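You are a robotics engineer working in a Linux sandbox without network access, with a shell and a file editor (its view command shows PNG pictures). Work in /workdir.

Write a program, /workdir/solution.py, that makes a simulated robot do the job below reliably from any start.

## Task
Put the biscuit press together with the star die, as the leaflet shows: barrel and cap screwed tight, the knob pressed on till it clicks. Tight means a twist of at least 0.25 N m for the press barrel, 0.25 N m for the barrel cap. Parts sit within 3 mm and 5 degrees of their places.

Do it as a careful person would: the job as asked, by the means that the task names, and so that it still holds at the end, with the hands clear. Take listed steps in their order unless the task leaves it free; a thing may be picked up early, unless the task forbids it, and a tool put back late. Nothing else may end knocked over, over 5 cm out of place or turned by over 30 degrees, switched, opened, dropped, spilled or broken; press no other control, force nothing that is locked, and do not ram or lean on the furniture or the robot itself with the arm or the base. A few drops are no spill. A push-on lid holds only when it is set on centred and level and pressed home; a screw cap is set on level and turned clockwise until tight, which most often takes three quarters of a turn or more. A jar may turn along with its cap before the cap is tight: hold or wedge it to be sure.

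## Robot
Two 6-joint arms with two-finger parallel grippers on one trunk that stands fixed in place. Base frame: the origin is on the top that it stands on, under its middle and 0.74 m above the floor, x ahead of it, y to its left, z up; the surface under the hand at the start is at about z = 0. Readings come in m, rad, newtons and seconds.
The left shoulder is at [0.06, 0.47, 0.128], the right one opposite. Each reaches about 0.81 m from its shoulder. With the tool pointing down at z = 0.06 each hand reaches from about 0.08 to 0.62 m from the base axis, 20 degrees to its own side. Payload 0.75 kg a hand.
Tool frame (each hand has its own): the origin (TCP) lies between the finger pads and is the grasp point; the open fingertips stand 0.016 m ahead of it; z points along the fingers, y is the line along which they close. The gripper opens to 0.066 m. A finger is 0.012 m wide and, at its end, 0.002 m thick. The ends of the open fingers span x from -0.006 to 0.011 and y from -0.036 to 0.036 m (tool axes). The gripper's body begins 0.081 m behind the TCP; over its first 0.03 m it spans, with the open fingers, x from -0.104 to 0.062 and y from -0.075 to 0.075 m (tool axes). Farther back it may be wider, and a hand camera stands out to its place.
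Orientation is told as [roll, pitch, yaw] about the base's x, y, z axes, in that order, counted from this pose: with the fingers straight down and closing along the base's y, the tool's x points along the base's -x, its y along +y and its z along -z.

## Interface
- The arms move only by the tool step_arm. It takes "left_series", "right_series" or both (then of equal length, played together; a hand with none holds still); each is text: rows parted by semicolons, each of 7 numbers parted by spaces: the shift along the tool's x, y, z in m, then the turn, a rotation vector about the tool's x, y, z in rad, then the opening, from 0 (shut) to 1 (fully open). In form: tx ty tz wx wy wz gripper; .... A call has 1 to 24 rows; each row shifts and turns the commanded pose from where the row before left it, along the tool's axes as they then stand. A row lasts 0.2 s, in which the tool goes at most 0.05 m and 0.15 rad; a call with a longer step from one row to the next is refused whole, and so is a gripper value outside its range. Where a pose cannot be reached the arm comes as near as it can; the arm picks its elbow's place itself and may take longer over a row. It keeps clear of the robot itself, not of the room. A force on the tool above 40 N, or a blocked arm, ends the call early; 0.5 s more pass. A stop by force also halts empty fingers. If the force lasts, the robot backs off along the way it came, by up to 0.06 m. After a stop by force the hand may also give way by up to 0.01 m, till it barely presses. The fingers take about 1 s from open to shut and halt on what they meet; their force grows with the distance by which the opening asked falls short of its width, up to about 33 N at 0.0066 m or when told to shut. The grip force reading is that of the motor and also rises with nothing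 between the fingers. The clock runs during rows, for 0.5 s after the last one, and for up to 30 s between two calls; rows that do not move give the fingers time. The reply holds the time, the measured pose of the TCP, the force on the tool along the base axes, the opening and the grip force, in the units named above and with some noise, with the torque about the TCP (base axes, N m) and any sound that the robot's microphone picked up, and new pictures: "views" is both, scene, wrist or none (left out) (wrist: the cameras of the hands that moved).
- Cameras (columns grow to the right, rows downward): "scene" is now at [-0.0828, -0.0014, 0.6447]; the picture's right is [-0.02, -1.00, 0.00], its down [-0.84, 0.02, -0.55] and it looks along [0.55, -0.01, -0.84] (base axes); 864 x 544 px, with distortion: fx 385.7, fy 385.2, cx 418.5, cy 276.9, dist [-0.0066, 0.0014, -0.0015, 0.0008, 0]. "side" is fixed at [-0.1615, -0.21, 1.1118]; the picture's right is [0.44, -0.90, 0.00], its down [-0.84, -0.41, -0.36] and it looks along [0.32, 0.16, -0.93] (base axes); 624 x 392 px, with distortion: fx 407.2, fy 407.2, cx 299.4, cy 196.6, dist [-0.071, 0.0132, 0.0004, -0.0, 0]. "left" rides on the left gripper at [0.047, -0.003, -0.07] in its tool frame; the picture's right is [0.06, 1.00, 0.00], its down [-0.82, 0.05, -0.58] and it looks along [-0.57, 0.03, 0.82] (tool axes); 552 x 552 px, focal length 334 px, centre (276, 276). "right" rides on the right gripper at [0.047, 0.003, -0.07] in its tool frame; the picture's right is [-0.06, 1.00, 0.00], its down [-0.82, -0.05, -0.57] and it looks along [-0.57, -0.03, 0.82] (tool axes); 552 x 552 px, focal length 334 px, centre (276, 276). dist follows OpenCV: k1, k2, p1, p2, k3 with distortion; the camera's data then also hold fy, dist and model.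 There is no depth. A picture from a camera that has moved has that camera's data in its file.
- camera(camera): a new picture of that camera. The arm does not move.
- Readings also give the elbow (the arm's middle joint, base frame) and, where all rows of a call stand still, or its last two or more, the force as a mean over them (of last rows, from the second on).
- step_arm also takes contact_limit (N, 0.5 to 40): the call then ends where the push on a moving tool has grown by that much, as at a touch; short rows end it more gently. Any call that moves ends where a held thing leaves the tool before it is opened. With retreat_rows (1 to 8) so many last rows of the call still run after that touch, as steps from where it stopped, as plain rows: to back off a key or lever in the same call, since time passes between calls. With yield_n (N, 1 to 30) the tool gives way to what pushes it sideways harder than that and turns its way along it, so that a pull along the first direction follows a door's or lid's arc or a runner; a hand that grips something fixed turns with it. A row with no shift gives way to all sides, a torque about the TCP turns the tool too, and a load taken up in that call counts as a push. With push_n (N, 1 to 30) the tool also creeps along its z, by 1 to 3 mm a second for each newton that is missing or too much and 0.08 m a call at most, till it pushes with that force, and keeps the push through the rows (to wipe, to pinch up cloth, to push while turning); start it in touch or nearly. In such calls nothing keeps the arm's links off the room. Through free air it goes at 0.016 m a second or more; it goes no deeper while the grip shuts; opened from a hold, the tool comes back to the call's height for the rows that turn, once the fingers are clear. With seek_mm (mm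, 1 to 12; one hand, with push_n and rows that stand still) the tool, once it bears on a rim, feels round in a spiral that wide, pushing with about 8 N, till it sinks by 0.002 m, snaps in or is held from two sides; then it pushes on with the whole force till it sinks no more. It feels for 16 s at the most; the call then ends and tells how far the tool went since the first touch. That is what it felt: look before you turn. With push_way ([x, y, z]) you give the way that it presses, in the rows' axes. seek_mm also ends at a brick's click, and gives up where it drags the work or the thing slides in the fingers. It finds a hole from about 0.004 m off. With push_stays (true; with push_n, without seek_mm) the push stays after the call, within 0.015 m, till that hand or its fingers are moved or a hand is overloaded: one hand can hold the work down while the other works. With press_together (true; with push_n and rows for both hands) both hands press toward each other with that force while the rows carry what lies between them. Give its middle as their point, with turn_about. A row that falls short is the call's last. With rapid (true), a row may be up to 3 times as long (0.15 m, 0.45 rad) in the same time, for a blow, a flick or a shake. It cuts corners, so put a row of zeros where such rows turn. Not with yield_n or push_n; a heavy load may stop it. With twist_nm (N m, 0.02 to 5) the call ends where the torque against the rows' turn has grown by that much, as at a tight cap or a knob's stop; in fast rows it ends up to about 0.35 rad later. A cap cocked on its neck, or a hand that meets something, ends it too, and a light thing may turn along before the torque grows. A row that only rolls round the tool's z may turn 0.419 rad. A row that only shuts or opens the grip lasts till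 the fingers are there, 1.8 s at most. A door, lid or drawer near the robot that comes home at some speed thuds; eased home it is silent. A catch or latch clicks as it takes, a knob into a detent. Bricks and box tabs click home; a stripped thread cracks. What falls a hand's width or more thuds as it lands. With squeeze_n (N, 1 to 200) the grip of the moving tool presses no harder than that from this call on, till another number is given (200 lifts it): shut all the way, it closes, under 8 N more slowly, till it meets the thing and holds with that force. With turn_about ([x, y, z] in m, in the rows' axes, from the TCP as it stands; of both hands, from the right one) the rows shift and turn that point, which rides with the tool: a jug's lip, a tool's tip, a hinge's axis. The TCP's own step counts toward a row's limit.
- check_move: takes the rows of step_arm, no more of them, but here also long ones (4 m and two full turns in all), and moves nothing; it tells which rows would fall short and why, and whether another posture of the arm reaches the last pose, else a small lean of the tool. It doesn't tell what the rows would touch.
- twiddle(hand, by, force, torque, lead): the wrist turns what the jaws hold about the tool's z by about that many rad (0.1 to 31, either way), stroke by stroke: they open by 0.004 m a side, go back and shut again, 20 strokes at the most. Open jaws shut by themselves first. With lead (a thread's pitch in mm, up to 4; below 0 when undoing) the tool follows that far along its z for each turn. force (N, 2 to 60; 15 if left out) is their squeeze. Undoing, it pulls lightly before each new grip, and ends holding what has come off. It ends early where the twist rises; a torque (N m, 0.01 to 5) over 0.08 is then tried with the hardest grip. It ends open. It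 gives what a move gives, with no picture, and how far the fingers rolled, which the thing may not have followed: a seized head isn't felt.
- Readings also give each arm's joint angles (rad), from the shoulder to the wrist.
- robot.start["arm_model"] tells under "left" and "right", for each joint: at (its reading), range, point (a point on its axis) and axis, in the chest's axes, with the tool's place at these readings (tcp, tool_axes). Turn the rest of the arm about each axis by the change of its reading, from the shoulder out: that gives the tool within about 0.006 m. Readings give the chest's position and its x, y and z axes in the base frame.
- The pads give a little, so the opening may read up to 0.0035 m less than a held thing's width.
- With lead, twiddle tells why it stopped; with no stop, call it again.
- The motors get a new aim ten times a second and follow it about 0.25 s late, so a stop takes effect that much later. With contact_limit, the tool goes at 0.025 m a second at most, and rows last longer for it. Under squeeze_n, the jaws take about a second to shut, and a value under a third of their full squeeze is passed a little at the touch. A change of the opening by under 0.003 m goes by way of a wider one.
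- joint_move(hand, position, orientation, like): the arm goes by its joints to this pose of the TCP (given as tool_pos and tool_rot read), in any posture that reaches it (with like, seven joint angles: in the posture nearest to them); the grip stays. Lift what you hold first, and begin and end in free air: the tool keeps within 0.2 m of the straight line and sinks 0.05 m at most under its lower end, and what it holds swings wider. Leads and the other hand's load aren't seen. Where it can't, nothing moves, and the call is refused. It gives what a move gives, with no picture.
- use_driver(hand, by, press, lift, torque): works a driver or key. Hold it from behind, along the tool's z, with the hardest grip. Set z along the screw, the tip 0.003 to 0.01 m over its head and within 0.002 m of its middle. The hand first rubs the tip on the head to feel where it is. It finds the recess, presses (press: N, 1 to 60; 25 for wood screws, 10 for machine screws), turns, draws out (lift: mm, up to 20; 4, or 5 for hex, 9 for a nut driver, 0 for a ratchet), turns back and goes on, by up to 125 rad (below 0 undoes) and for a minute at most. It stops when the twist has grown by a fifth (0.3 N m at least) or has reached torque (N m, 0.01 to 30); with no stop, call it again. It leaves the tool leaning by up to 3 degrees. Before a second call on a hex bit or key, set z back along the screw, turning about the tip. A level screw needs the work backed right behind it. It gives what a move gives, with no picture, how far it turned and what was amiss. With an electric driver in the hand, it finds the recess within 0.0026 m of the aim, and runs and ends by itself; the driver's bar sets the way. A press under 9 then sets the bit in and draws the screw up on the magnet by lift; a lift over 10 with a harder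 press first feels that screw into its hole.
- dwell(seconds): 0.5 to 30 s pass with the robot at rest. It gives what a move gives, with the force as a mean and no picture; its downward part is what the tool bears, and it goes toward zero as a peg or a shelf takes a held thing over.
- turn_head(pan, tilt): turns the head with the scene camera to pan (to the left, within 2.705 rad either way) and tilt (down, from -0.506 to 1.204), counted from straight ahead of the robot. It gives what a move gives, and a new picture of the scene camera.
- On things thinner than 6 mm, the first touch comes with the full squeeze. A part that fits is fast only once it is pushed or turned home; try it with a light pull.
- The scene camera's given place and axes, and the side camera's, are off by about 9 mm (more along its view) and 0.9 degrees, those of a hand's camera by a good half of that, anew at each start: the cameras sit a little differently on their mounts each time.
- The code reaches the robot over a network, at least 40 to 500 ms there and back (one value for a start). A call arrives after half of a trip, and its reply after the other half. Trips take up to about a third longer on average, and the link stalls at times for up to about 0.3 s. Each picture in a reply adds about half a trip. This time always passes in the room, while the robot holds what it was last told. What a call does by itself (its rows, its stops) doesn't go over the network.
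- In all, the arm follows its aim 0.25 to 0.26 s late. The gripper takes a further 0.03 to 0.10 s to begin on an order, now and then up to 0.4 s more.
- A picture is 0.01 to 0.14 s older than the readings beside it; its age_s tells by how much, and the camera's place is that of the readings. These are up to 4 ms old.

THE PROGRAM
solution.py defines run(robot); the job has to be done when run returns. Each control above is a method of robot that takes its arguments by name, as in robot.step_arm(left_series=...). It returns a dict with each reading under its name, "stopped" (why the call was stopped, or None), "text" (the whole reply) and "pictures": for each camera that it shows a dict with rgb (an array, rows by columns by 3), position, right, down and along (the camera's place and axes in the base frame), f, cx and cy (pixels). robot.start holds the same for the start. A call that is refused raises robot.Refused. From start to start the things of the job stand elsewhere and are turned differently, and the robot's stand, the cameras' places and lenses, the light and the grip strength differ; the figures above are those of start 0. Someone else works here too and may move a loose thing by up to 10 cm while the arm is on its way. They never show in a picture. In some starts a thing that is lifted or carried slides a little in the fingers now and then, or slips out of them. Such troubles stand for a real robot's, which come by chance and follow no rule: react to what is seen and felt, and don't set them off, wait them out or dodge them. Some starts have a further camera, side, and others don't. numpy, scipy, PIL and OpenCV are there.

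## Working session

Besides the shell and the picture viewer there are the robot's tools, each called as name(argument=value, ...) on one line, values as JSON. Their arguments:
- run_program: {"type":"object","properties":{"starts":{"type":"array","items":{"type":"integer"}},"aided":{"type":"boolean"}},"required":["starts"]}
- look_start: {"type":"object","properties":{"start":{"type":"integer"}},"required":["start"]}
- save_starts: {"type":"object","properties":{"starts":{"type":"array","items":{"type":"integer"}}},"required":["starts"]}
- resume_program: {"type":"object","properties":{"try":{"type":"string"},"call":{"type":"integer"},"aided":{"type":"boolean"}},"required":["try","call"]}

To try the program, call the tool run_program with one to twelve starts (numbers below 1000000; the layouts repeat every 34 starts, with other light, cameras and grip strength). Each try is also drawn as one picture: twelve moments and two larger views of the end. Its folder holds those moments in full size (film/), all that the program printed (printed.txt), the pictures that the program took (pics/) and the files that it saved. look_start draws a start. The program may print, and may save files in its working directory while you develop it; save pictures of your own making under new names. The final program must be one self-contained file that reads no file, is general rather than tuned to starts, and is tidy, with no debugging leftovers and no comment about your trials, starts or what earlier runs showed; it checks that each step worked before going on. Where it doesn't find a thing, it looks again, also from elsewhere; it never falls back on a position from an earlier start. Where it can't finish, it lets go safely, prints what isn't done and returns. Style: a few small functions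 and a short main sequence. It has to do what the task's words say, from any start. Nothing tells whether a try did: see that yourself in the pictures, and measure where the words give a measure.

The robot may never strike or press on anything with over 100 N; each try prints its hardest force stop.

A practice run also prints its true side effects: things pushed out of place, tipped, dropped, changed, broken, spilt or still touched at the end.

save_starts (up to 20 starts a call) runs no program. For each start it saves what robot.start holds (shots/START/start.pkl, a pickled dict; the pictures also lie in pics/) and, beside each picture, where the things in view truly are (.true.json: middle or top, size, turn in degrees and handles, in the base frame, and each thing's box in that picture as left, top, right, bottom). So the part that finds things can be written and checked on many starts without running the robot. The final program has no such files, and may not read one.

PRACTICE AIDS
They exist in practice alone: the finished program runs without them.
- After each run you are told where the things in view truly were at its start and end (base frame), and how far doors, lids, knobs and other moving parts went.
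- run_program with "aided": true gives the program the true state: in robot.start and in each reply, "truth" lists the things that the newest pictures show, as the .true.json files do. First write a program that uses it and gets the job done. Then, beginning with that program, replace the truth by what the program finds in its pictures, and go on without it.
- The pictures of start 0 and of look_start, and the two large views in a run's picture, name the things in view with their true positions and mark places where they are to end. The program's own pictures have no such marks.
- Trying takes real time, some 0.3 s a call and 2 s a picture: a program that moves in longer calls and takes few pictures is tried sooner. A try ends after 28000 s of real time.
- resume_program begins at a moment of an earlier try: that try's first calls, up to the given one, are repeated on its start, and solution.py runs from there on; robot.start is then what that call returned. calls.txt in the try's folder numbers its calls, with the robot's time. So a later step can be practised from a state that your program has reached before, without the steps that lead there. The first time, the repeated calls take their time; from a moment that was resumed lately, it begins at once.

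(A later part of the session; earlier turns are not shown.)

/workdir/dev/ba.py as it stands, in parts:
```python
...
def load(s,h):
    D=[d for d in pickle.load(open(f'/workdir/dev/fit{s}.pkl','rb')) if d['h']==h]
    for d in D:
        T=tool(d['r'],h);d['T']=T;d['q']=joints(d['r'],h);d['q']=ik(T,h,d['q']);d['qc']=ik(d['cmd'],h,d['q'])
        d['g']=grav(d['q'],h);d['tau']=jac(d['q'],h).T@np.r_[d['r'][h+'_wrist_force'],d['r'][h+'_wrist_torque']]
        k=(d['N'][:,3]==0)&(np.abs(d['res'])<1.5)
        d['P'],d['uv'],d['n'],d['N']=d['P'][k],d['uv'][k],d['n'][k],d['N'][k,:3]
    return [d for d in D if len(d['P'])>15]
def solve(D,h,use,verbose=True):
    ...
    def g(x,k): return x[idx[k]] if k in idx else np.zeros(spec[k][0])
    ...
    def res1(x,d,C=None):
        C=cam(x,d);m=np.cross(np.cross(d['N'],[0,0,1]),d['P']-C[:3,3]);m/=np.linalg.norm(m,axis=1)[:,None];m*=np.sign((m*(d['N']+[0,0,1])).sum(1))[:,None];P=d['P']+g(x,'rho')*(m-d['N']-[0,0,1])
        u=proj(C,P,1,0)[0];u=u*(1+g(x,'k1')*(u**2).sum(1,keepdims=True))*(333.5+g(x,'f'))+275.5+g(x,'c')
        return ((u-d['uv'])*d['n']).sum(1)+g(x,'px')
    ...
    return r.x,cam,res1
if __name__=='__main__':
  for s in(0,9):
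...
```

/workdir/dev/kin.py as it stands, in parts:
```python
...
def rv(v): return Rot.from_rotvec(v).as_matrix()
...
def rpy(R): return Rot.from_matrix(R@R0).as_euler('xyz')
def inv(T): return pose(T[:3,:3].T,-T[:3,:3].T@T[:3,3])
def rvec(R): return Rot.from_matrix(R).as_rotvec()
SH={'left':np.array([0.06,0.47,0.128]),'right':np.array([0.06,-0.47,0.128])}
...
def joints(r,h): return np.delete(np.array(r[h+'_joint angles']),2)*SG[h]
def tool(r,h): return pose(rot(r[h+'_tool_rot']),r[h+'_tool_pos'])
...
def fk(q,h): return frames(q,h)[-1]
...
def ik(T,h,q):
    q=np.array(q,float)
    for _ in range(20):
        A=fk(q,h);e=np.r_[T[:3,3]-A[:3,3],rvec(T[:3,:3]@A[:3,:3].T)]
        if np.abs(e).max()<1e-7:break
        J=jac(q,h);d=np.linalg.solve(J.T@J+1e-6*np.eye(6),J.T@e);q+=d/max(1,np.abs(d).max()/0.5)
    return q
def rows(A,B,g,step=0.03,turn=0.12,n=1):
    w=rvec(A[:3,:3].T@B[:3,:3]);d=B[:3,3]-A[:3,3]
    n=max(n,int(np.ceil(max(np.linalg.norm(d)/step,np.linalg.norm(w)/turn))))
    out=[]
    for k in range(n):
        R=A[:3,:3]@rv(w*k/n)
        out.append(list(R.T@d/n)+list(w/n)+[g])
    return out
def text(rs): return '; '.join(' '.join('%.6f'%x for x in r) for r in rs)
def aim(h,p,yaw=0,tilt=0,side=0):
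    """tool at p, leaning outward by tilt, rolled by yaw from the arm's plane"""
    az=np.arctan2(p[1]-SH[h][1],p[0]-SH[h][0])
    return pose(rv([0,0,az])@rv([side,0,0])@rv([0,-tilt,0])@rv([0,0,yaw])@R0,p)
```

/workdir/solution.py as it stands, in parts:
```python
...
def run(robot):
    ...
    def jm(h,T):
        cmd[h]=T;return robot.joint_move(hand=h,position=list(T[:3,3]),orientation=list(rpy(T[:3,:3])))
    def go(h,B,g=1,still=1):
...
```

```bash
cd /workdir
mkdir -p src; cat > src/a_geometry.py <<'E'
"""Puts the biscuit press together with the star die, in the leaflet's order.

The arms first calibrate themselves on the two boards. Every part is then found by matching its
outline in the pictures, and all moves are checked against a model of what stands on the table.
Lengths are in metres, except in the tables of shapes; poses are 4 x 4 matrices in the base frame.
"""
import itertools

import cv2
import numpy as np
from scipy.spatial.transform import Rotation

MM = 0.001
DEG = np.pi / 180
X, Y, Z = np.eye(3)


class Trouble(Exception):
    """A step did not work; the text says what was seen or felt."""


# ---------------------------------------------------------------- poses and kinematics

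def turn(vector):
    return cv2.Rodrigues(np.asarray(vector, float))[0]


def turn_vector(rotation):
    return Rotation.from_matrix(rotation).as_rotvec()


def pose(rotation=np.eye(3), position=(0, 0, 0)):
    result = np.eye(4)
    result[:3, :3], result[:3, 3] = rotation, position
    return result


def shift(vector):
    return pose(position=vector)


def nudge(six):
    """The pose given by a shift and a rotation vector."""
    return pose(turn(six[3:]), six[:3])


def inverse(frame):
    return pose(frame[:3, :3].T, -frame[:3, :3].T @ frame[:3, 3])


def apply(frame, points):
    return np.asarray(points) @ frame[:3, :3].T + frame[:3, 3]


def norm(vectors):
    return np.linalg.norm(vectors, axis=-1)


def unit(vectors):
    return vectors / (norm(vectors)[..., None] + 1e-12)


def heading(angle):
    return np.stack([np.cos(angle), np.sin(angle), 0 * angle], -1)


def lean(frame):
    """The angle between a part's axis and the vertical."""
    return np.arccos(np.clip(frame[2, 2], -1, 1))


DOWN = np.diag([-1.0, 1.0, -1.0])
SHOULDER = {"left": np.array([0.06, 0.47, 0.128]), "right": np.array([0.06, -0.47, 0.128])}
JOINT_SIGNS = {"left": np.array([-1, 1, 1, -1, 1, -1]), "right": np.ones(6)}
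JOINT_AXES = np.array([Z, Y, Y, Z, Y, Z])
JOINT_STEPS = np.array([[0, 0, 0], [0, 0, 0], [0.05955, 0, 0.3], [0, 0, 0.2], [0, 0, 0.1], [0, 0, 0.2]])
JOINT_LOW = np.array([-2.0, -1.5, 0.45, -2.9, -1.7, -2.93])
JOINT_HIGH = np.array([2.0, 1.17, 2.95, 2.9, 2.12, 2.93])


def tool_rotation(azimuth, tilt=0.0):
    """Fingers down, closing across the azimuth, and tilted to point toward it."""
    return turn(Z * azimuth) @ turn(-Y * tilt) @ DOWN


def link_frames(hand, joints):
    """The frames after each joint; the last one is the tool's."""
    frames = [shift(SHOULDER[hand])]
    for axis, step, angle in zip(JOINT_AXES, JOINT_STEPS, joints):
        frames.append(frames[-1] @ pose(turn(axis * angle), step))
    return frames[1:]


def tool_pose(hand, joints):
    return link_frames(hand, joints)[-1]


def joints_for(hand, tool, near=np.zeros(6)):
    """The elbow-up joint angles for a tool pose, with the wrist's rolls nearest to given ones."""
    wrist = tool[:3, 3] - tool[:3, 2] * JOINT_STEPS[5, 2] - SHOULDER[hand]
    upper, fore = norm(JOINT_STEPS[2]), JOINT_STEPS[3:5, 2].sum()
    crank = np.arctan2(*JOINT_STEPS[2, ::2])
    bend = np.arccos(np.clip((wrist @ wrist - upper ** 2 - fore ** 2) / (2 * upper * fore), -1, 1))
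    waist = np.arctan2(wrist[1], wrist[0])
    pitch = np.arctan2(norm(wrist[:2]), wrist[2]) - np.arctan2(fore * np.sin(bend), upper + fore * np.cos(bend))
    rest = (turn(Z * waist) @ turn(Y * (pitch + bend))).T @ tool[:3, :3]
    roll = np.arctan2(rest[1, 2], rest[0, 2])
    roll -= np.pi * np.round((roll - near[3]) / np.pi)
    rest = turn(-Z * roll) @ rest
    spin = np.arctan2(rest[1, 0], rest[1, 1])
    spin -= 2 * np.pi * np.round((spin - near[5]) / (2 * np.pi))
    return np.array([waist, pitch - crank, bend + crank, roll, np.arctan2(rest[0, 2], rest[2, 2]), spin])


def in_range(joints):
    return bool(np.all(joints > JOINT_LOW) and np.all(joints < JOINT_HIGH))


def slopes(function, x, step=1e-5):
    """A function's value at x and its derivatives there."""
    value = function(x)
    return value, np.stack([(function(x + step * way) - value) / step for way in np.eye(len(x))], -1)

E
cat > src/b_shapes.py <<'E'

# ---------------------------------------------------------------- shapes

class Shape:
    """A turned part, given by closed (radius, height) profiles in mm, and any further straight edges."""

    def __init__(self, colour, *profiles, lines=()):
        self.colour, self.profiles = colour, profiles
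        loops = [np.array(profile, float) * MM for profile in profiles]
        self.corners = np.vstack(loops)
        self.sides = np.vstack([np.roll(loop, -1, 0) - loop for loop in loops])
        self.before = np.vstack([loop - np.roll(loop, 1, 0) for loop in loops])
        self.lines = np.array(lines, float).reshape(-1, 2, 3) * MM
        self.radius, self.height = self.corners.max(0)

    def hides(self, points, eye):
        """Which points (in the part's frame) the part itself hides from the eye."""
        ray = unit(eye - points)[:, None]
        start = points[:, None] + ray * 0.3 * MM
        (r, z), (dr, dz) = self.corners.T, self.sides.T
        a = dz * r + dr * (start[..., 2] - z)
        b = dr * ray[..., 2]
        qa = dz ** 2 * (ray[..., :2] ** 2).sum(-1) - b ** 2 + 1e-18
        qb = dz ** 2 * (ray * start)[..., :2].sum(-1) - a * b
        qc = dz ** 2 * (start[..., :2] ** 2).sum(-1) - a ** 2
        gap = qb ** 2 - qa * qc + np.where(dz == 0, 1e-9 * qb ** 2, -(qa * 0.4 * MM) ** 2)
        hidden = np.zeros(len(points), bool)
        for sign in (1, -1):
            reach = (-qb + sign * np.sqrt(np.maximum(gap, 0))) / qa
            hit = start + ray * reach[..., None]
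            along = ((norm(hit[..., :2]) - r) * dr + (hit[..., 2] - z) * dz) / (dr ** 2 + dz ** 2)
            hidden |= ((gap >= 0) & (reach > 0) & (along > 0) & (along < 1)).any(1)
        return hidden

    def edges(self, eye, spacing):
        """Points on the edges that show from the eye, and the edges' directions, in the part's frame."""
        points, ways = [], []
        away, azimuth = norm(eye[:2]), np.arctan2(eye[1], eye[0])

        def straight(a, b):
            count = int(norm(b - a) / spacing + 0.5)
            points.append(a + np.outer((np.arange(count) + 0.5) / max(count, 1), b - a))
            ways.append(np.tile(unit(b - a), (count, 1)))

        for (r, z), side, before in zip(self.corners, self.sides, self.before):
            if r > 0:
                angle = np.linspace(0, 2 * np.pi, max(10, int(2 * np.pi * r / spacing)), endpoint=False)
                facing = [s[1] * (away * np.cos(angle) - r) - s[0] * (eye[2] - z) > 0 for s in (side, before)]
                sharp = unit(side) @ unit(before) < 0.65
                angle = azimuth + angle[(facing[0] != facing[1]) | (sharp & facing[0])]
                points.append(r * heading(angle) + z * Z)
                ways.append(heading(angle + np.pi / 2))
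            touch = r + side[0] * (eye[2] - z) / side[1] if side[1] > 0 else np.inf
            for sign in (1, -1) if abs(touch) < away else ():
                out = heading(azimuth + sign * np.arccos(touch / away))
                straight(r * out + z * Z, (r + side[0]) * out + (z + side[1]) * Z)
        for a, b in self.lines:
            straight(a, b)
        points, ways = np.vstack(points), np.vstack(ways)
        seen = ~self.hides(points, eye)
        return points[seen], ways[seen]

    def skin(self, spacing):
        """Points spread over the part's surface."""
        rings = []
        for corner, side in zip(self.corners, self.sides):
            count = int(norm(side) / spacing) + 1
            for r, z in corner + np.outer((np.arange(count) + 0.5) / count, side):
                rings.append(r * heading(np.arange(0, 2 * np.pi - 1e-6, spacing / (r + 1e-6))) + z * Z)
        return np.vstack(rings)

    def hull(self):
        circle = heading(np.arange(16) * np.pi / 8)
        return np.vstack([r * circle + z * Z for r, z in self.corners] + list(self.lines))


def tube(inner, outer, height):
    return [(inner, 0), (outer, 0), (outer, height), (inner, height)]


def wing_edges(sign):
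    corners = [(sign * x, y, 6) for x, y in [(29, 10), (54, 10), (54, -10), (29, -10)]]
    return list(zip(corners, corners[1:]))


SHAPES = {
    "ring": Shape("red", [(19, 0), (28, 0), (28, 18), (24.5, 18), (24.5, 3), (19, 3)]),
    "die": Shape("yellow", tube(0, 24, 5)),
    "barrel": Shape("steel", [(22, 0), (23.7, 0), (23.7, 92), (27.5, 92), (27.5, 95), (23.7, 95),
                              (23.7, 110), (22, 110)]),
    "plunger": Shape("white", [(0, 0), (20.5, 0), (20.5, 12), (4, 12), (4, 152), (2.5, 155), (0, 155)]),
    "grip": Shape("red", tube(24.5, 30, 6), lines=wing_edges(1) + wing_edges(-1)),
    "cap": Shape("black", [(24.5, 0), (27.6, 0), (27.6, 16), (5, 16), (5, 12), (24.5, 12)]),
    "sleeve": Shape("white", tube(5, 10, 24)),
    "knob": Shape("red", [(4, 0), (11, 0), (11, 13), (15, 15.5), (17, 18.5), (17, 25), (15.8, 27.8), (13, 29), (0, 29),
                          (0, 12), (4, 12)]),
}

E
cat > src/c_vision.py <<'E'

# ---------------------------------------------------------------- pictures

class View:
    """An undistorted picture, the pose of its camera and the pixels that something else covers."""

    def __init__(self, picture):
        rgb = np.ascontiguousarray(picture["rgb"])
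        self.focal = np.array([picture["f"], picture.get("fy", picture["f"])])
        self.centre = np.array([picture["cx"], picture["cy"]]) - 0.5
        if "dist" in picture:
            matrix = np.diag([*self.focal, 1.0])
            matrix[:2, 2] = self.centre
            rgb = cv2.undistort(rgb, matrix, np.array(picture["dist"], float))
        self.rgb = cv2.GaussianBlur(rgb.astype(np.float32), (0, 0), 0.7)
        axes = np.stack([picture["right"], picture["down"], picture["along"]], 1)
        self.camera = pose(Rotation.from_matrix(axes).as_matrix(), picture["position"])
        self.covered = np.ones(rgb.shape[:2], np.float32)
        self.covered[3:-3, 3:-3] = 0

    def project(self, points, camera=None):
        local = apply(inverse(self.camera if camera is None else camera), points)
        return local[..., :2] / np.maximum(local[..., 2:], 0.005) * self.focal + self.centre

    def at_height(self, pixels, height):
        """The points of a level plane that these pixels show."""
        rays = np.insert((pixels - self.centre) / self.focal, 2, 1, axis=-1) @ self.camera[:3, :3].T
        eye = self.camera[:3, 3]
        return eye + rays * (height - eye[2]) / np.minimum(rays[..., 2:], -1e-3)

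    def cover(self, points, margin=3):
        outline = cv2.convexHull(np.clip(self.project(points), -5000, 5000).astype(np.int32))
        cv2.fillConvexPoly(self.covered, outline, 1)
        cv2.polylines(self.covered, [outline], True, 1, 2 * margin)

    def shows(self, pixels):
        return sample(self.covered, pixels, 1) == 0

    def across(self, points, ways):
        """The pixels of points on edges, and the edges' normals in the picture."""
        pixels = self.project(points)
        along = unit(self.project(points + ways * 1e-4) - pixels)
        return pixels, along[:, ::-1] * [1, -1]

    def outline(self, shape, place, step):
        """A part's edge points, about step pixels apart: in its own frame, as pixels, and their normals."""
        eye = apply(inverse(place), self.camera[:3, 3])
        points, ways = shape.edges(eye, step * norm(eye - Z * shape.height / 2) / self.focal[0])
        return (points, *self.across(apply(place, points), ways @ place[:3, :3].T))

    def nearest_edges(self, pixels, normals, spread):
        """For each pixel, the distance along its normal to the likeliest edge, and that edge's strength."""
        reach = int(3 * spread) + 2
        offsets = np.arange(-reach - 1, reach + 1.1, 0.5)
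        profile = sample(self.rgb, pixels[:, None] + normals[:, None] * offsets[:, None], 0)
        slope = norm(profile[:, 2:] - profile[:, :-2])
        before, middle, after = slope[:, :-2], slope[:, 1:-1], slope[:, 2:]
        offsets = offsets[2:-2] + 0.25 * (before - after) / np.minimum(before - 2 * middle + after, -1e-6)
        merit = np.log(np.minimum(middle, 60) + 1e-3) - (offsets / spread) ** 2 / 2
        merit[(middle < before) | (middle < after)] = -np.inf
        best = np.arange(len(pixels)), merit.argmax(1)
        found = np.isfinite(merit[best])
        return np.where(found, offsets[best], 0), middle[best] * found


def sample(image, pixels, outside):
    if not pixels.size:
        return np.zeros(pixels.shape[:-1] + image.shape[2:])
    grid = pixels.reshape(len(pixels), -1, 2).astype(np.float32)
    values = cv2.remap(image, grid, None, cv2.INTER_LINEAR, borderValue=[outside] * 3)
    return values.reshape(pixels.shape[:-1] + image.shape[2:])


def fit(shape, views, guess, doubt, axes=np.eye(3), spreads=(3, 2, 1.5, 1, 1, 0.7, 0.7)):
    """Moves a part onto the edges in the views; doubt tells how far it may shift and turn along the axes.

    Returns its pose and the share of its outline that lies on edges.
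    """
    pivot = pose(axes, apply(guess, Z * shape.height / 2))
    x, doubt, share = np.zeros(6), np.asarray(doubt) + 1e-9, 0.0

    def moved(x):
        return pivot @ nudge(x) @ inverse(pivot) @ guess

    for spread in spreads:
        matrix, pull, hits = np.diag(doubt ** -2), -x / doubt ** 2, []
        for view in views:
            points, pixels, normals = view.outline(shape, moved(x), 4)
            seen = view.shows(pixels)
            points, pixels, normals = points[seen], pixels[seen], normals[seen]
            if len(points) < 8:
                continue
            miss, strength = view.nearest_edges(pixels, normals, spread)
            slope = slopes(lambda x: (view.project(apply(moved(x), points)) * normals).sum(1), x)[1]
            weight = strength / (strength + 8) / (1 + (miss / spread) ** 2) ** 2 / spread ** 2 / 4
            matrix += slope.T @ (slope * weight[:, None])
            pull += slope.T @ (miss * weight)
            hits.append((abs(miss) < 1.2) * np.clip(strength / 8, 0, 1))
        x = x + np.linalg.solve(matrix, pull)
        share = np.concatenate(hits).mean() if hits else 0.0
    return moved(x), share

E
cat > build.sh <<'E'
#!/bin/bash
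# build.sh [devtail]  -> solution.py ; dev/sol.py is the importable copy
cd /workdir; cat src/*.py > dev/sol.py; cp dev/sol.py solution.py
if [ -n "$1" ]; then cat dev/hooks.py "$1" >> solution.py; fi
python3 -m pyflakes dev/sol.py 2>/dev/null; python3 -c "import ast;ast.parse(open('/workdir/solution.py').read())"
E
chmod +x build.sh; ./build.sh
cd dev; cat > cal0.py <<'E'
import ba
from ba import *
src=open('ba.py').read().replace("P=d['P']+g(x,'rho')*","P=d['P']+0.002*")
exec(src.split("if __name__")[0])
out={}
for s in (0,9,12):
  for h in('right','left'):
    D=load(s,h);x,_,_=solve(D,h,['off','mp','mr','bp','br'],0);print(x*1e3)
    M=np.mean([inv(d['T'])@d['C0'] for d in D],0);M[:3,:3]=Rot.from_matrix(M[:3,:3]).as_matrix();M[:3,3]=[.0473,.00285*(1 if h=='right' else -1),-.07005]
    out[s,h]=dict(off=x[:6],M0=M,M=M@pose(rv(x[9:12]),x[6:9]),B=pose(p=SH[h]+x[12:15])@pose(rv(x[15:18]))@pose(p=-SH[h]),bias=np.mean([(d['C0']@inv(M))[:3,3]-d['T'][:3,3] for d in D],0))
    print(rvec(M[:3,:3]).round(5).tolist())
pickle.dump(out,open('/workdir/dev/cal.pkl','wb'))
E
OMP_NUM_THREADS=1 python3 cal0.py | grep -v med | head -8
cat > geo.py <<'E'
import pickle,kin
from sol import *
np.set_printoptions(precision=2,suppress=True,linewidth=200)
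cal=pickle.load(open('/workdir/dev/cal.pkl','rb'))
def mkview(p,s=0):
    v=View(p['pic']);h=p['h'];c=cal[s,h];T=v.camera@inverse(c['M0']);q=joints_for(h,T,kin.joints(p['r'],h))
    v.tool=c['B']@tool_pose(h,q+c['off']);v.camera=v.tool@c['M'];v.raw=p['pic']['rgb'];return v
log,pics=pickle.load(open('/workdir/runs/005_start0/log.pkl','rb'))
def draw(v,shape,T,size=500,step=4):
    _,px,_=v.outline(shape,T,step);c=(px.min(0)+px.max(0))/2;w=(px.max(0)-px.min(0)).max()*1.15+8;S=size/w
    A=np.array([[S,0,size/2-c[0]*S],[0,S,size/2-c[1]*S]]);im=cv2.warpAffine(np.ascontiguousarray(v.raw[...,::-1]),A,(size,size),flags=cv2.INTER_CUBIC)
    for u in px@A[:,:2].T+A[:,2]: cv2.circle(im,tuple(np.round(u*16).astype(int)),18,(255,255,0),-1,cv2.LINE_AA,4)
    return im
if __name__=='__main__':
    at=dict(ring=((.174,-.003,0),[4,5]),die=((.178,-.185,.016),[0,1]),grip=((.288,-.16,.016),[2,3]),knob=((.096,.035,0),[6]),sleeve=((.048,-.088,0),[7]),barrel=((.408,.281,0),[8,9,10]),cap=((.189,.296,.008),[11]),plunger=((.084,.276,0),[12,13,14]))
    ims=[]
    for n,(p,ks) in at.items():
        V=[mkview(pics[k]) for k in ks];T0=pose(turn(Z*np.pi/2),p)
        T,sh=fit(SHAPES[n],V,T0,[.003,.003,.002 if len(ks)>1 else 0,0,0,.02*(n=='grip')]);print(n,(T[:3,3]-p)*1e3,round(sh,2))
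        for v in V[-1:] if n not in('barrel','plunger') else V: ims.append(draw(v,SHAPES[n],T,450))
    cv2.imwrite('/workdir/v/a.png',np.vstack([np.hstack(ims[i:i+4]) for i in (0,4,8)]))
E
python3 geo.py
```

```text
[-6.116  0.799  2.622 19.196  8.601  6.689 -4.438 -0.686 -1.536 -5.144 -6.471 -0.202  2.987 -1.791  1.399  2.076 -1.232 -0.243]
[-0.46912, -0.49775, 1.573]
[-13.83    9.311   0.637  43.199  -1.465  14.649   3.061  -1.007   7.858  -0.905  -0.165  -3.643  -0.116  -1.967   0.981   3.678  -9.739  -0.53 ]
[-0.49031, -0.46137, 1.45864]
[ -5.635   2.537   3.26   18.865 -39.871  44.016  -0.251   4.962   3.625  -7.442   5.532   8.361  -6.859   0.058   1.628   2.764  -4.6    -0.224]
[-0.46916, -0.49747, 1.57434]
[ 27.679   4.666  -1.064 -93.704 -15.589  46.868   4.221  -2.517  -2.481  -4.543   2.023   0.126  -2.532   5.722   1.502  -6.118  -3.143   0.974]
[-0.48943, -0.46143, 1.45921]
ring [-0.13  0.12  0.23] 0.76
die [ 0.41  0.49 -1.09] 0.69
grip [-0.1  -0.33  0.53] 0.78
knob [-0.25  0.12 -0.  ] 0.83
sleeve [-0.39  0.84  0.  ] 0.91
barrel [-0.53 -0.78  0.59] 0.75
cap [-0.66 -0.23  0.  ] 0.95
plunger [-0.74  0.09  1.03] 0.73
```

View /workdir/v/a.png

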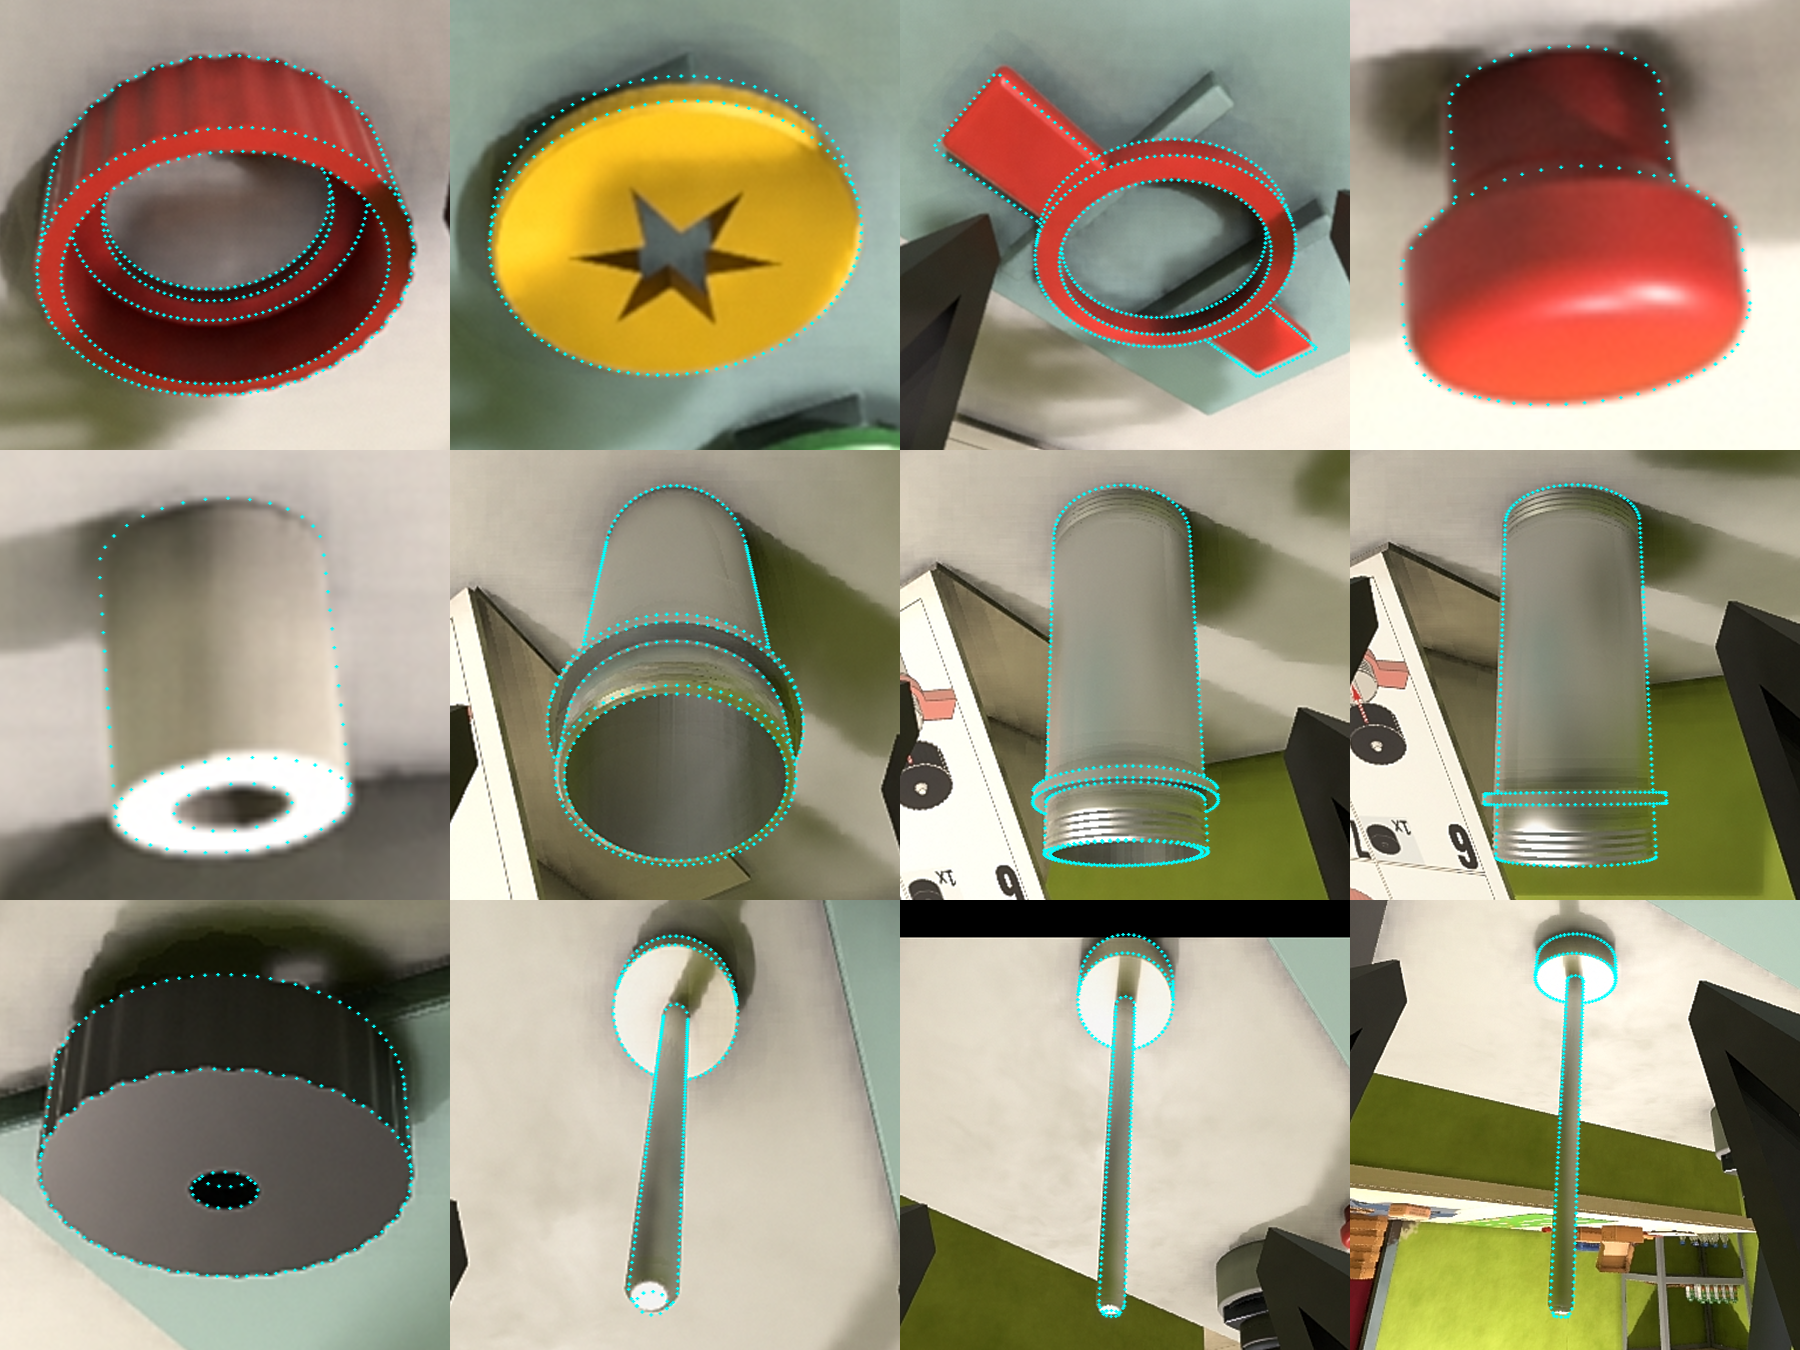

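```bash
cd /workdir/dev; cat > prof.py <<'E'
from geo import *
def refine(shape,obs):
    """obs: list of (view,T). prints per-corner corrections"""
    acc={}
    for v,T in obs:
        P,px,n=v.outline(shape,T,1.5);ok=v.shows(px);P,px,n=P[ok],px[ok],n[ok]
        m,s=v.nearest_edges(px,n,1.5);r=norm(P[:,:2]);rad=unit(P*[1,1,0])
        jr=((v.project(apply(T,P+rad*1e-4))-px)*n).sum(1)*10;jz=((v.project(apply(T,P+Z*1e-4))-px)*n).sum(1)*10
        d=norm(np.c_[r,P[:,2]][:,None]-shape.corners);k=np.where(d.min(1)<1e-6,d.argmin(1),-1-np.round(r*1e3).astype(int))
        for i in range(len(P)):
            if s[i]>5: acc.setdefault(k[i],[]).append((jr[i],jz[i],m[i]))
    for k in sorted(acc):
        a=np.array(acc[k])
        if len(a)<12: continue
        w=np.ones(len(a))
        for _ in range(8):
            x=np.linalg.solve(a[:,:2].T@(a[:,:2]*w[:,None])+np.eye(2),a[:,:2].T@(a[:,2]*w));w=1/(1+((a[:,2]-a[:,:2]@x)/.6)**2)
        print('   ',(shape.corners[k]*1e3 if k>=0 else 'side r=%d'%(-1-k)),len(a),x,'w %.2f'%w.mean())
if __name__=='__main__':
    at=dict(ring=((.174,-.003,0),[4,5]),die=((.178,-.185,.016),[0,1]),grip=((.288,-.16,.016),[2,3]),knob=((.096,.035,0),[6]),sleeve=((.048,-.088,0),[7]),barrel=((.408,.281,0),[8,9,10]),cap=((.189,.296,.008),[11]),plunger=((.084,.276,0),[12,13,14]))
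    for n,(p,ks) in at.items():
        V=[mkview(pics[k]) for k in ks];T0=pose(turn(Z*np.pi/2),p)
        T,sh=fit(SHAPES[n],V,T0,[.003,.003,0.0003,0,0,.02*(n=='grip')]);print(n,(T[:3,3]-p)*1e3,round(sh,2))
        refine(SHAPES[n],[(v,T) for v in V])
E
python3 prof.py
cat > grip.py <<'E'
from geo import *
def box(x,y,z): return np.array(list(itertools.product(x,y,z)))*MM
def finger(w,s):
    P=[(x,s*(w/2*1e3+y),z) for (x0,x1,t,z) in FING for x in(x0,x1) for y in(0,t)]
    return np.array(P)*MM
FING=[(-4,4,2,16),(-28,28,24,-62),(-24,24,24,-82)]
BODY=[box((-30,30),(-75,75),(-81,-108)),box((37,62),(-14,14),(-62,-92)),box((-104,-30),(-25,25),(-105,-160)),box((-30,30),(-30,30),(-108,-230))]
def wire(im,v,P,col,S=1):
    u=v.project(P);h=cv2.convexHull((u*16*S).astype(np.int32));cv2.polylines(im,[h],True,col,1,cv2.LINE_AA,4)
ims=[]
for p in pics[15:]:
    v=mkview(p);c=cal[0,'right'];r=p['r'];q=joints_for('right',kin.tool(r,'right'),kin.joints(r,'right'));T=c['B']@tool_pose('right',q+c['off'])
    im=cv2.resize((255*(v.raw[...,::-1]/255)**0.6).astype(np.uint8),None,fx=2,fy=2,interpolation=cv2.INTER_CUBIC);v.centre=v.centre+.25
    for s in(1,-1): wire(im,v,apply(T,finger(r['right_width'],s)),(0,0,255),2)
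    for b in BODY: wire(im,v,apply(T,b),(255,255,0),2)
    ims.append(im[260:860,260:860])
for k in (5,11):
    v=mkview(pics[k]);im=cv2.resize((255*(v.raw[...,::-1]/255)**0.6).astype(np.uint8),(600,600));
    for s in(1,-1): wire(im,v,apply(v.tool,np.vstack([finger(0.066,s)[:4],(finger(0.066,s)[:4]+finger(0.066,s)[4:8])/2])),(0,0,255),600/552)
    ims.append(im)
cv2.imwrite('/workdir/v/a.png',np.vstack([np.hstack(ims[:3]),np.hstack(ims[3:])]))
E
python3 grip.py
```

```text
ring [-0.12  0.24  0.14] 0.76
    side r=28 122 [ 0.25 -0.  ] w 0.52
    [19.  0.] 178 [-0.25  0.36] w 0.85
    [28.  0.] 240 [0.22 0.47] w 0.56
    [28. 18.] 594 [ 0.08 -0.09] w 0.63
    [24.5 18. ] 512 [-0.03 -0.04] w 0.70
    [24.5  3. ] 211 [-0.16  1.33] w 0.82
    [19.  3.] 212 [-0.25  0.91] w 0.77
die [ 0.05  0.05 -0.39] 0.6
    side r=24 32 [-0.44  0.  ] w 0.57
    [24.  0.] 204 [-0.56  0.73] w 0.64
    [24.  5.] 481 [-0.22 -0.3 ] w 0.67
grip [-0.04 -0.26  0.39] 0.78
    side r=55 33 [-0.51 -0.9 ] w 0.50
    side r=54 100 [-0.05 -1.14] w 0.60
    side r=53 12 [-0.34 -0.3 ] w 0.53
    side r=52 12 [-0.2 -0.1] w 0.30
    side r=50 16 [-0.34 -0.33] w 0.38
    side r=48 15 [-0.36 -0.36] w 0.40
    side r=47 12 [-0.09 -0.2 ] w 0.40
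    side r=46 12 [-0.26 -0.36] w 0.38
    side r=45 15 [-0.38 -0.4 ] w 0.40
    side r=43 16 [-0.32 -0.3 ] w 0.34
    side r=42 12 [0.27 0.06] w 0.42
    side r=41 16 [-0.24 -0.23] w 0.40
    side r=40 12 [ 0.1  -0.13] w 0.38
    side r=39 16 [-0.33 -0.34] w 0.41
    side r=38 12 [-0.15 -0.42] w 0.38
    side r=37 12 [-0.02 -0.19] w 0.40
    side r=36 16 [-0.27 -0.36] w 0.45
    side r=35 12 [-0.02 -0.43] w 0.29
    side r=34 16 [-0.27 -0.52] w 0.46
    side r=32 16 [ 0.14 -0.4 ] w 0.41
    side r=31 12 [ 0.08 -0.32] w 0.41
    side r=30 31 [-0.12  0.  ] w 0.76
    [24.5  0. ] 264 [-0.03  0.34] w 0.63
    [30.  0.] 195 [0.1  0.52] w 0.72
    [30.  6.] 510 [-0.12 -0.02] w 0.69
    [24.5  6. ] 500 [-0.    0.02] w 0.73
knob [-0.32  0.27 -0.06] 0.82
    side r=17 24 [-0.32 -0.  ] w 0.85
    side r=11 32 [0.44 1.05] w 0.64
    [11.  0.] 45 [0.05 0.04] w 0.94
    [11. 13.] 21 [-0.38  0.9 ] w 0.37
    [15.  15.5] 22 [0.02 0.16] w 0.75
    [17.  18.5] 14 [-0.39 -0.42] w 0.82
    [15.8 27.8] 32 [-0.56  0.06] w 0.93
    [13. 29.] 28 [-0.03  0.07] w 0.95
sleeve [-0.36  0.76  0.05] 0.91
    side r=10 69 [-0.04  0.  ] w 0.85
    [10.  0.] 35 [0.58 0.39] w 0.77
    [10. 24.] 90 [ 0.28 -0.  ] w 0.73
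    [ 5. 24.] 45 [-0.28 -0.05] w 0.89
barrel [-0.51 -0.8   0.52] 0.75
    side r=28 15 [-0.15 -0.  ] w 0.70
    side r=24 745 [0.2 0. ] w 0.57
    [23.7  0. ] 268 [0.07 0.74] w 0.58
    [27.5 92. ] 257 [-0.1  -0.02] w 0.62
    [27.5 95. ] 349 [-0.09  0.15] w 0.71
    [23.7 95. ] 174 [0.34 0.25] w 0.85
    [ 23.7 110. ] 488 [-0.5   0.01] w 0.53
    [ 22. 110.] 379 [-0.14 -0.  ] w 0.72
cap [-0.65 -0.12  0.06] 0.96
    side r=28 48 [ 0.31 -0.  ] w 0.62
    [27.6  0. ] 106 [0.05 0.09] w 0.59
    [27.6 16. ] 264 [0.08 0.01] w 0.67
    [ 5. 16.] 47 [0.15 0.07] w 0.96
plunger [-0.93 -0.08  0.25] 0.69
    side r=20 94 [-0.13  0.  ] w 0.69
    side r=4 1088 [ 0.46 -0.31] w 0.60
    side r=3 18 [0.21 0.11] w 0.58
    [20.5  0. ] 182 [0.23 0.93] w 0.57
    [20.5 12. ] 456 [-0.25  0.84] w 0.68
    [ 4. 12.] 49 [0.47 1.02] w 0.52
    [  2.5 155. ] 48 [ 0.38 -0.29] w 0.44
```

View /workdir/v/a.png

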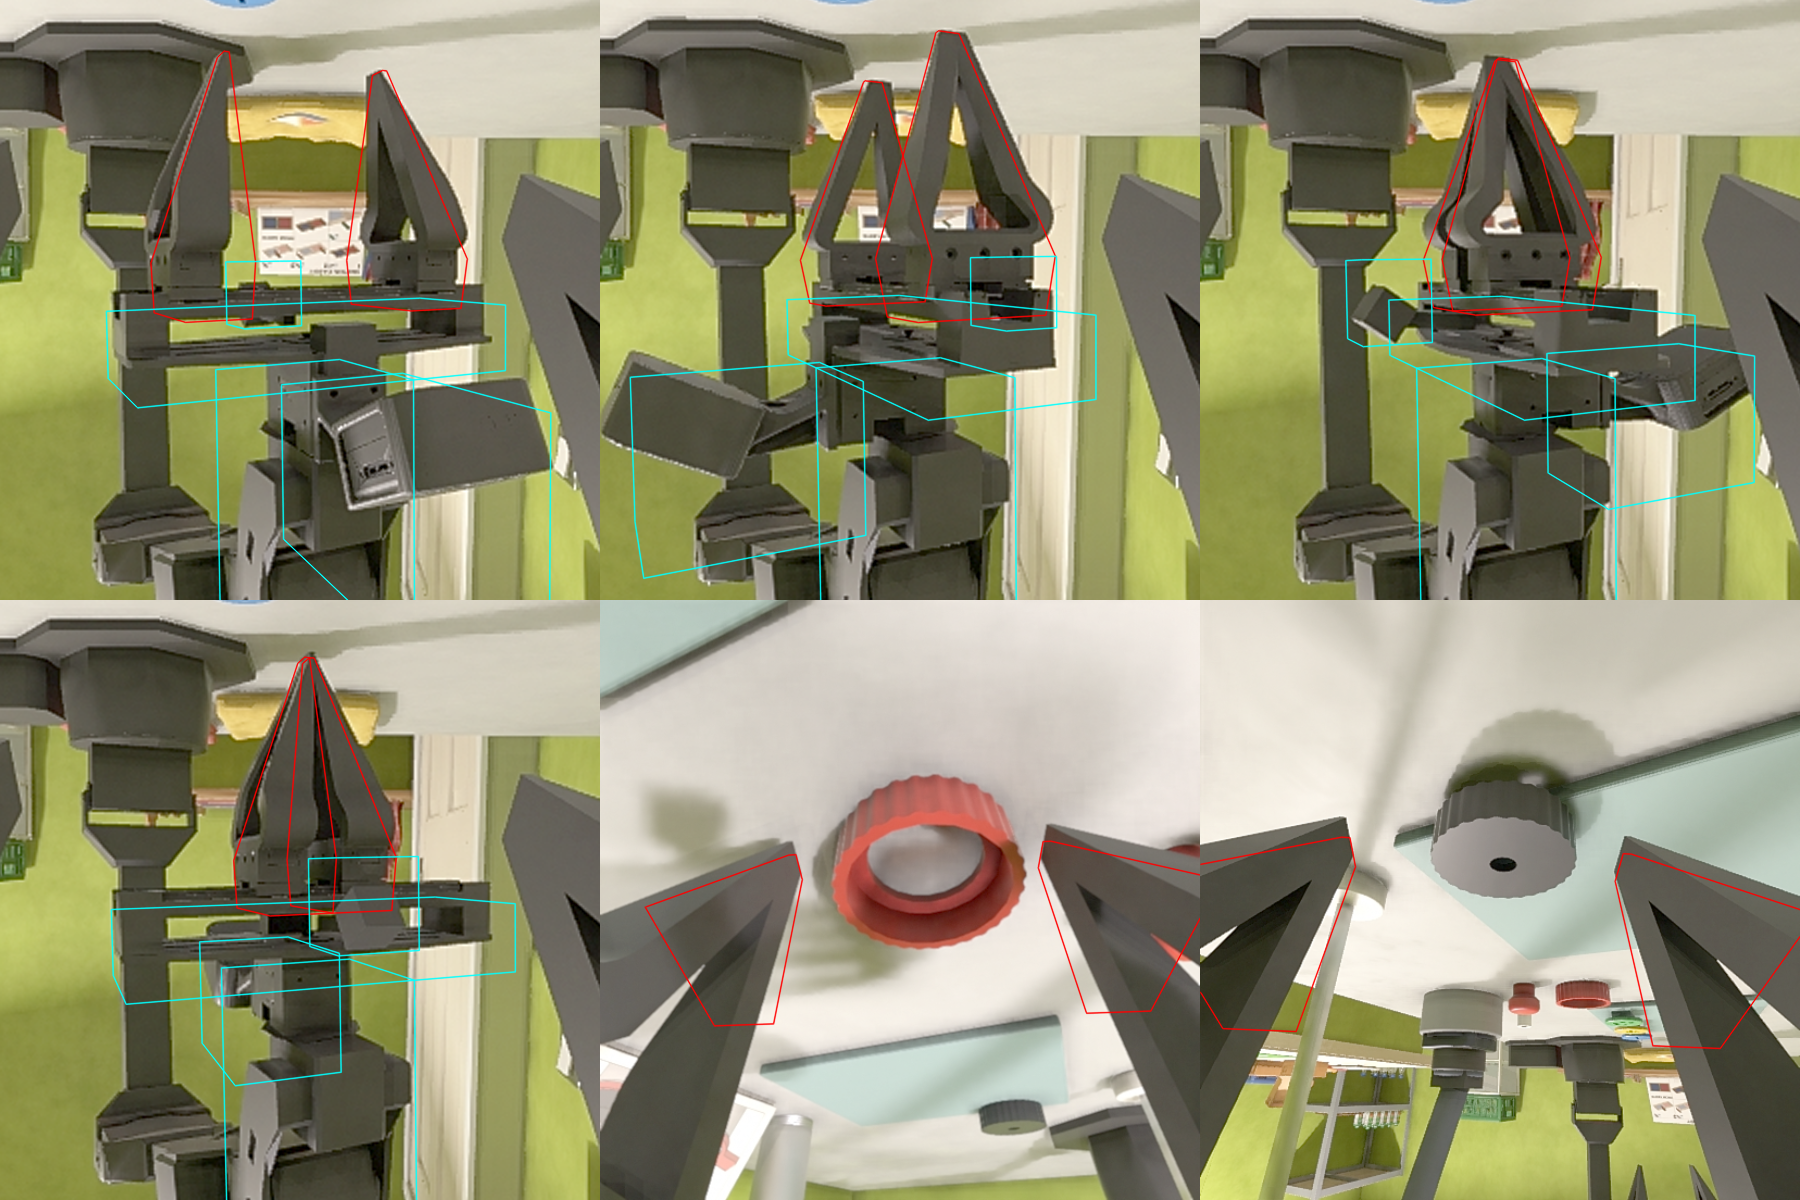

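```bash
cd /workdir; python3 - <<'E'
s=open('src/b_shapes.py').read()
s=s[:s.index('SHAPES = {')]+'''SHAPES = {
    "ring": Shape("red", [(18.75, 0), (28.1, 0), (28.1, 18), (24.5, 18), (24.5, 4), (18.75, 4)]),
    "die": Shape("yellow", tube(0, 23.7, 4.5)),
    "barrel": Shape("steel", [(21.9, 0), (23.3, 0), (23.9, 0.8), (23.9, 92), (27.4, 92), (27.4, 95), (23.9, 95),
                              (23.9, 109.2), (23.2, 110), (21.9, 110)]),
    "plunger": Shape("white", [(0, 0), (20.4, 0), (20.4, 12.5), (4.45, 12.5), (4.45, 153), (2.9, 155), (0, 155)]),
    "grip": Shape("red", tube(24.5, 30, 6), lines=wing_edges(1) + wing_edges(-1)),
    "cap": Shape("black", [(24.5, 0), (27.7, 0), (27.7, 16), (5.1, 16), (5.1, 12), (24.5, 12)]),
    "sleeve": Shape("white", tube(4.9, 10.1, 24)),
    "knob": Shape("red", [(4.5, 0), (11, 0), (11, 14), (15, 15.5), (16.7, 18.3), (16.7, 25), (15.4, 27.8), (13, 29),
                          (0, 29), (0, 12), (4.5, 12)]),
}

'''
open('src/b_shapes.py','w').write(s)
E
cat > solution.py <<'E'
import sys,pickle;sys.path.insert(0,'/workdir/dev')
from kin import *
np.set_printoptions(precision=1,suppress=True,linewidth=200)
def run(robot):
    h='right';rng=np.random.default_rng(0)
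    T=aim(h,[0.22,0,0.19]);r=robot.joint_move(hand=h,position=list(T[:3,3]),orientation=list(rpy(T[:3,:3])))
    cmd=T
    def send(path):
        nonlocal cmd,r
        rs=[]
        for B in path: rs+=rows(cmd,B,1);cmd=B
        r=robot.step_arm(right_series=text(rs));return tool(r,h)
    def err(T,M): return np.r_[T[:3,3]-M[:3,3],rvec(T[:3,:3]@M[:3,:3].T)]
    def add(T,e): return pose(rv(e[3:])@T[:3,:3],T[:3,3]+e[:3])
    for mode in ('int','runup','runup_slow','dither','descend'):
      print(mode)
      for trial in range(4):
        T=aim(h,[0.22+rng.uniform(-.03,.03),rng.uniform(-.05,0),[0.19,0.12,0.08,0.12][trial]],rng.uniform(-1,1))
        send([add(T,np.r_[0,0,.03,0,0,0])]);aimT=T.copy();M=send([aimT]);out=[]
        for k in range(10):
            e=err(T,M);out.append(e)
            if mode=='int':
                aimT=add(aimT,e*0.8);M=send([aimT])
            elif mode.startswith('runup'):
                aimT=add(aimT,e*(1 if k<2 else .6));q=ik(aimT,h,joints(r,h))
                dq=ik(add(aimT,np.r_[0,0,.015,0,0,0]),h,q)-q;dq[0]+=0.008;dq[3]+=.02
                fr=[.5,1,1,.5,0] if mode=='runup' else [.5,1,1,.7,.45,.3,.2,.1,0]
                M=send([fk(q+dq*f,h) for f in fr])
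            elif mode=='dither':
                aimT=add(aimT,e*(1 if k<2 else .6));q=ik(aimT,h,joints(r,h))
                dq=np.array([.006,-.02,.016,.016,-.016,0])
                M=send([fk(q+dq*f,h) for f in (1,1,-.8,-.8,.6,.6,-.45,-.45,.3,.3,-.15,-.15,0)])
            else:
                if k<3: aimT=add(aimT,e);M=send([aimT])
                else:
                    d=np.r_[0,0,-.002,0,0,0];T=add(T,d);aimT=add(aimT,d+e*.6);M=send([aimT])
        out=np.array(out)*1e3;print('  xy',np.hypot(out[:,0],out[:,1]),'z',out[:,2],'ang',np.linalg.norm(out[-3:,3:5],axis=1))
E
```

```text
(no output)
```

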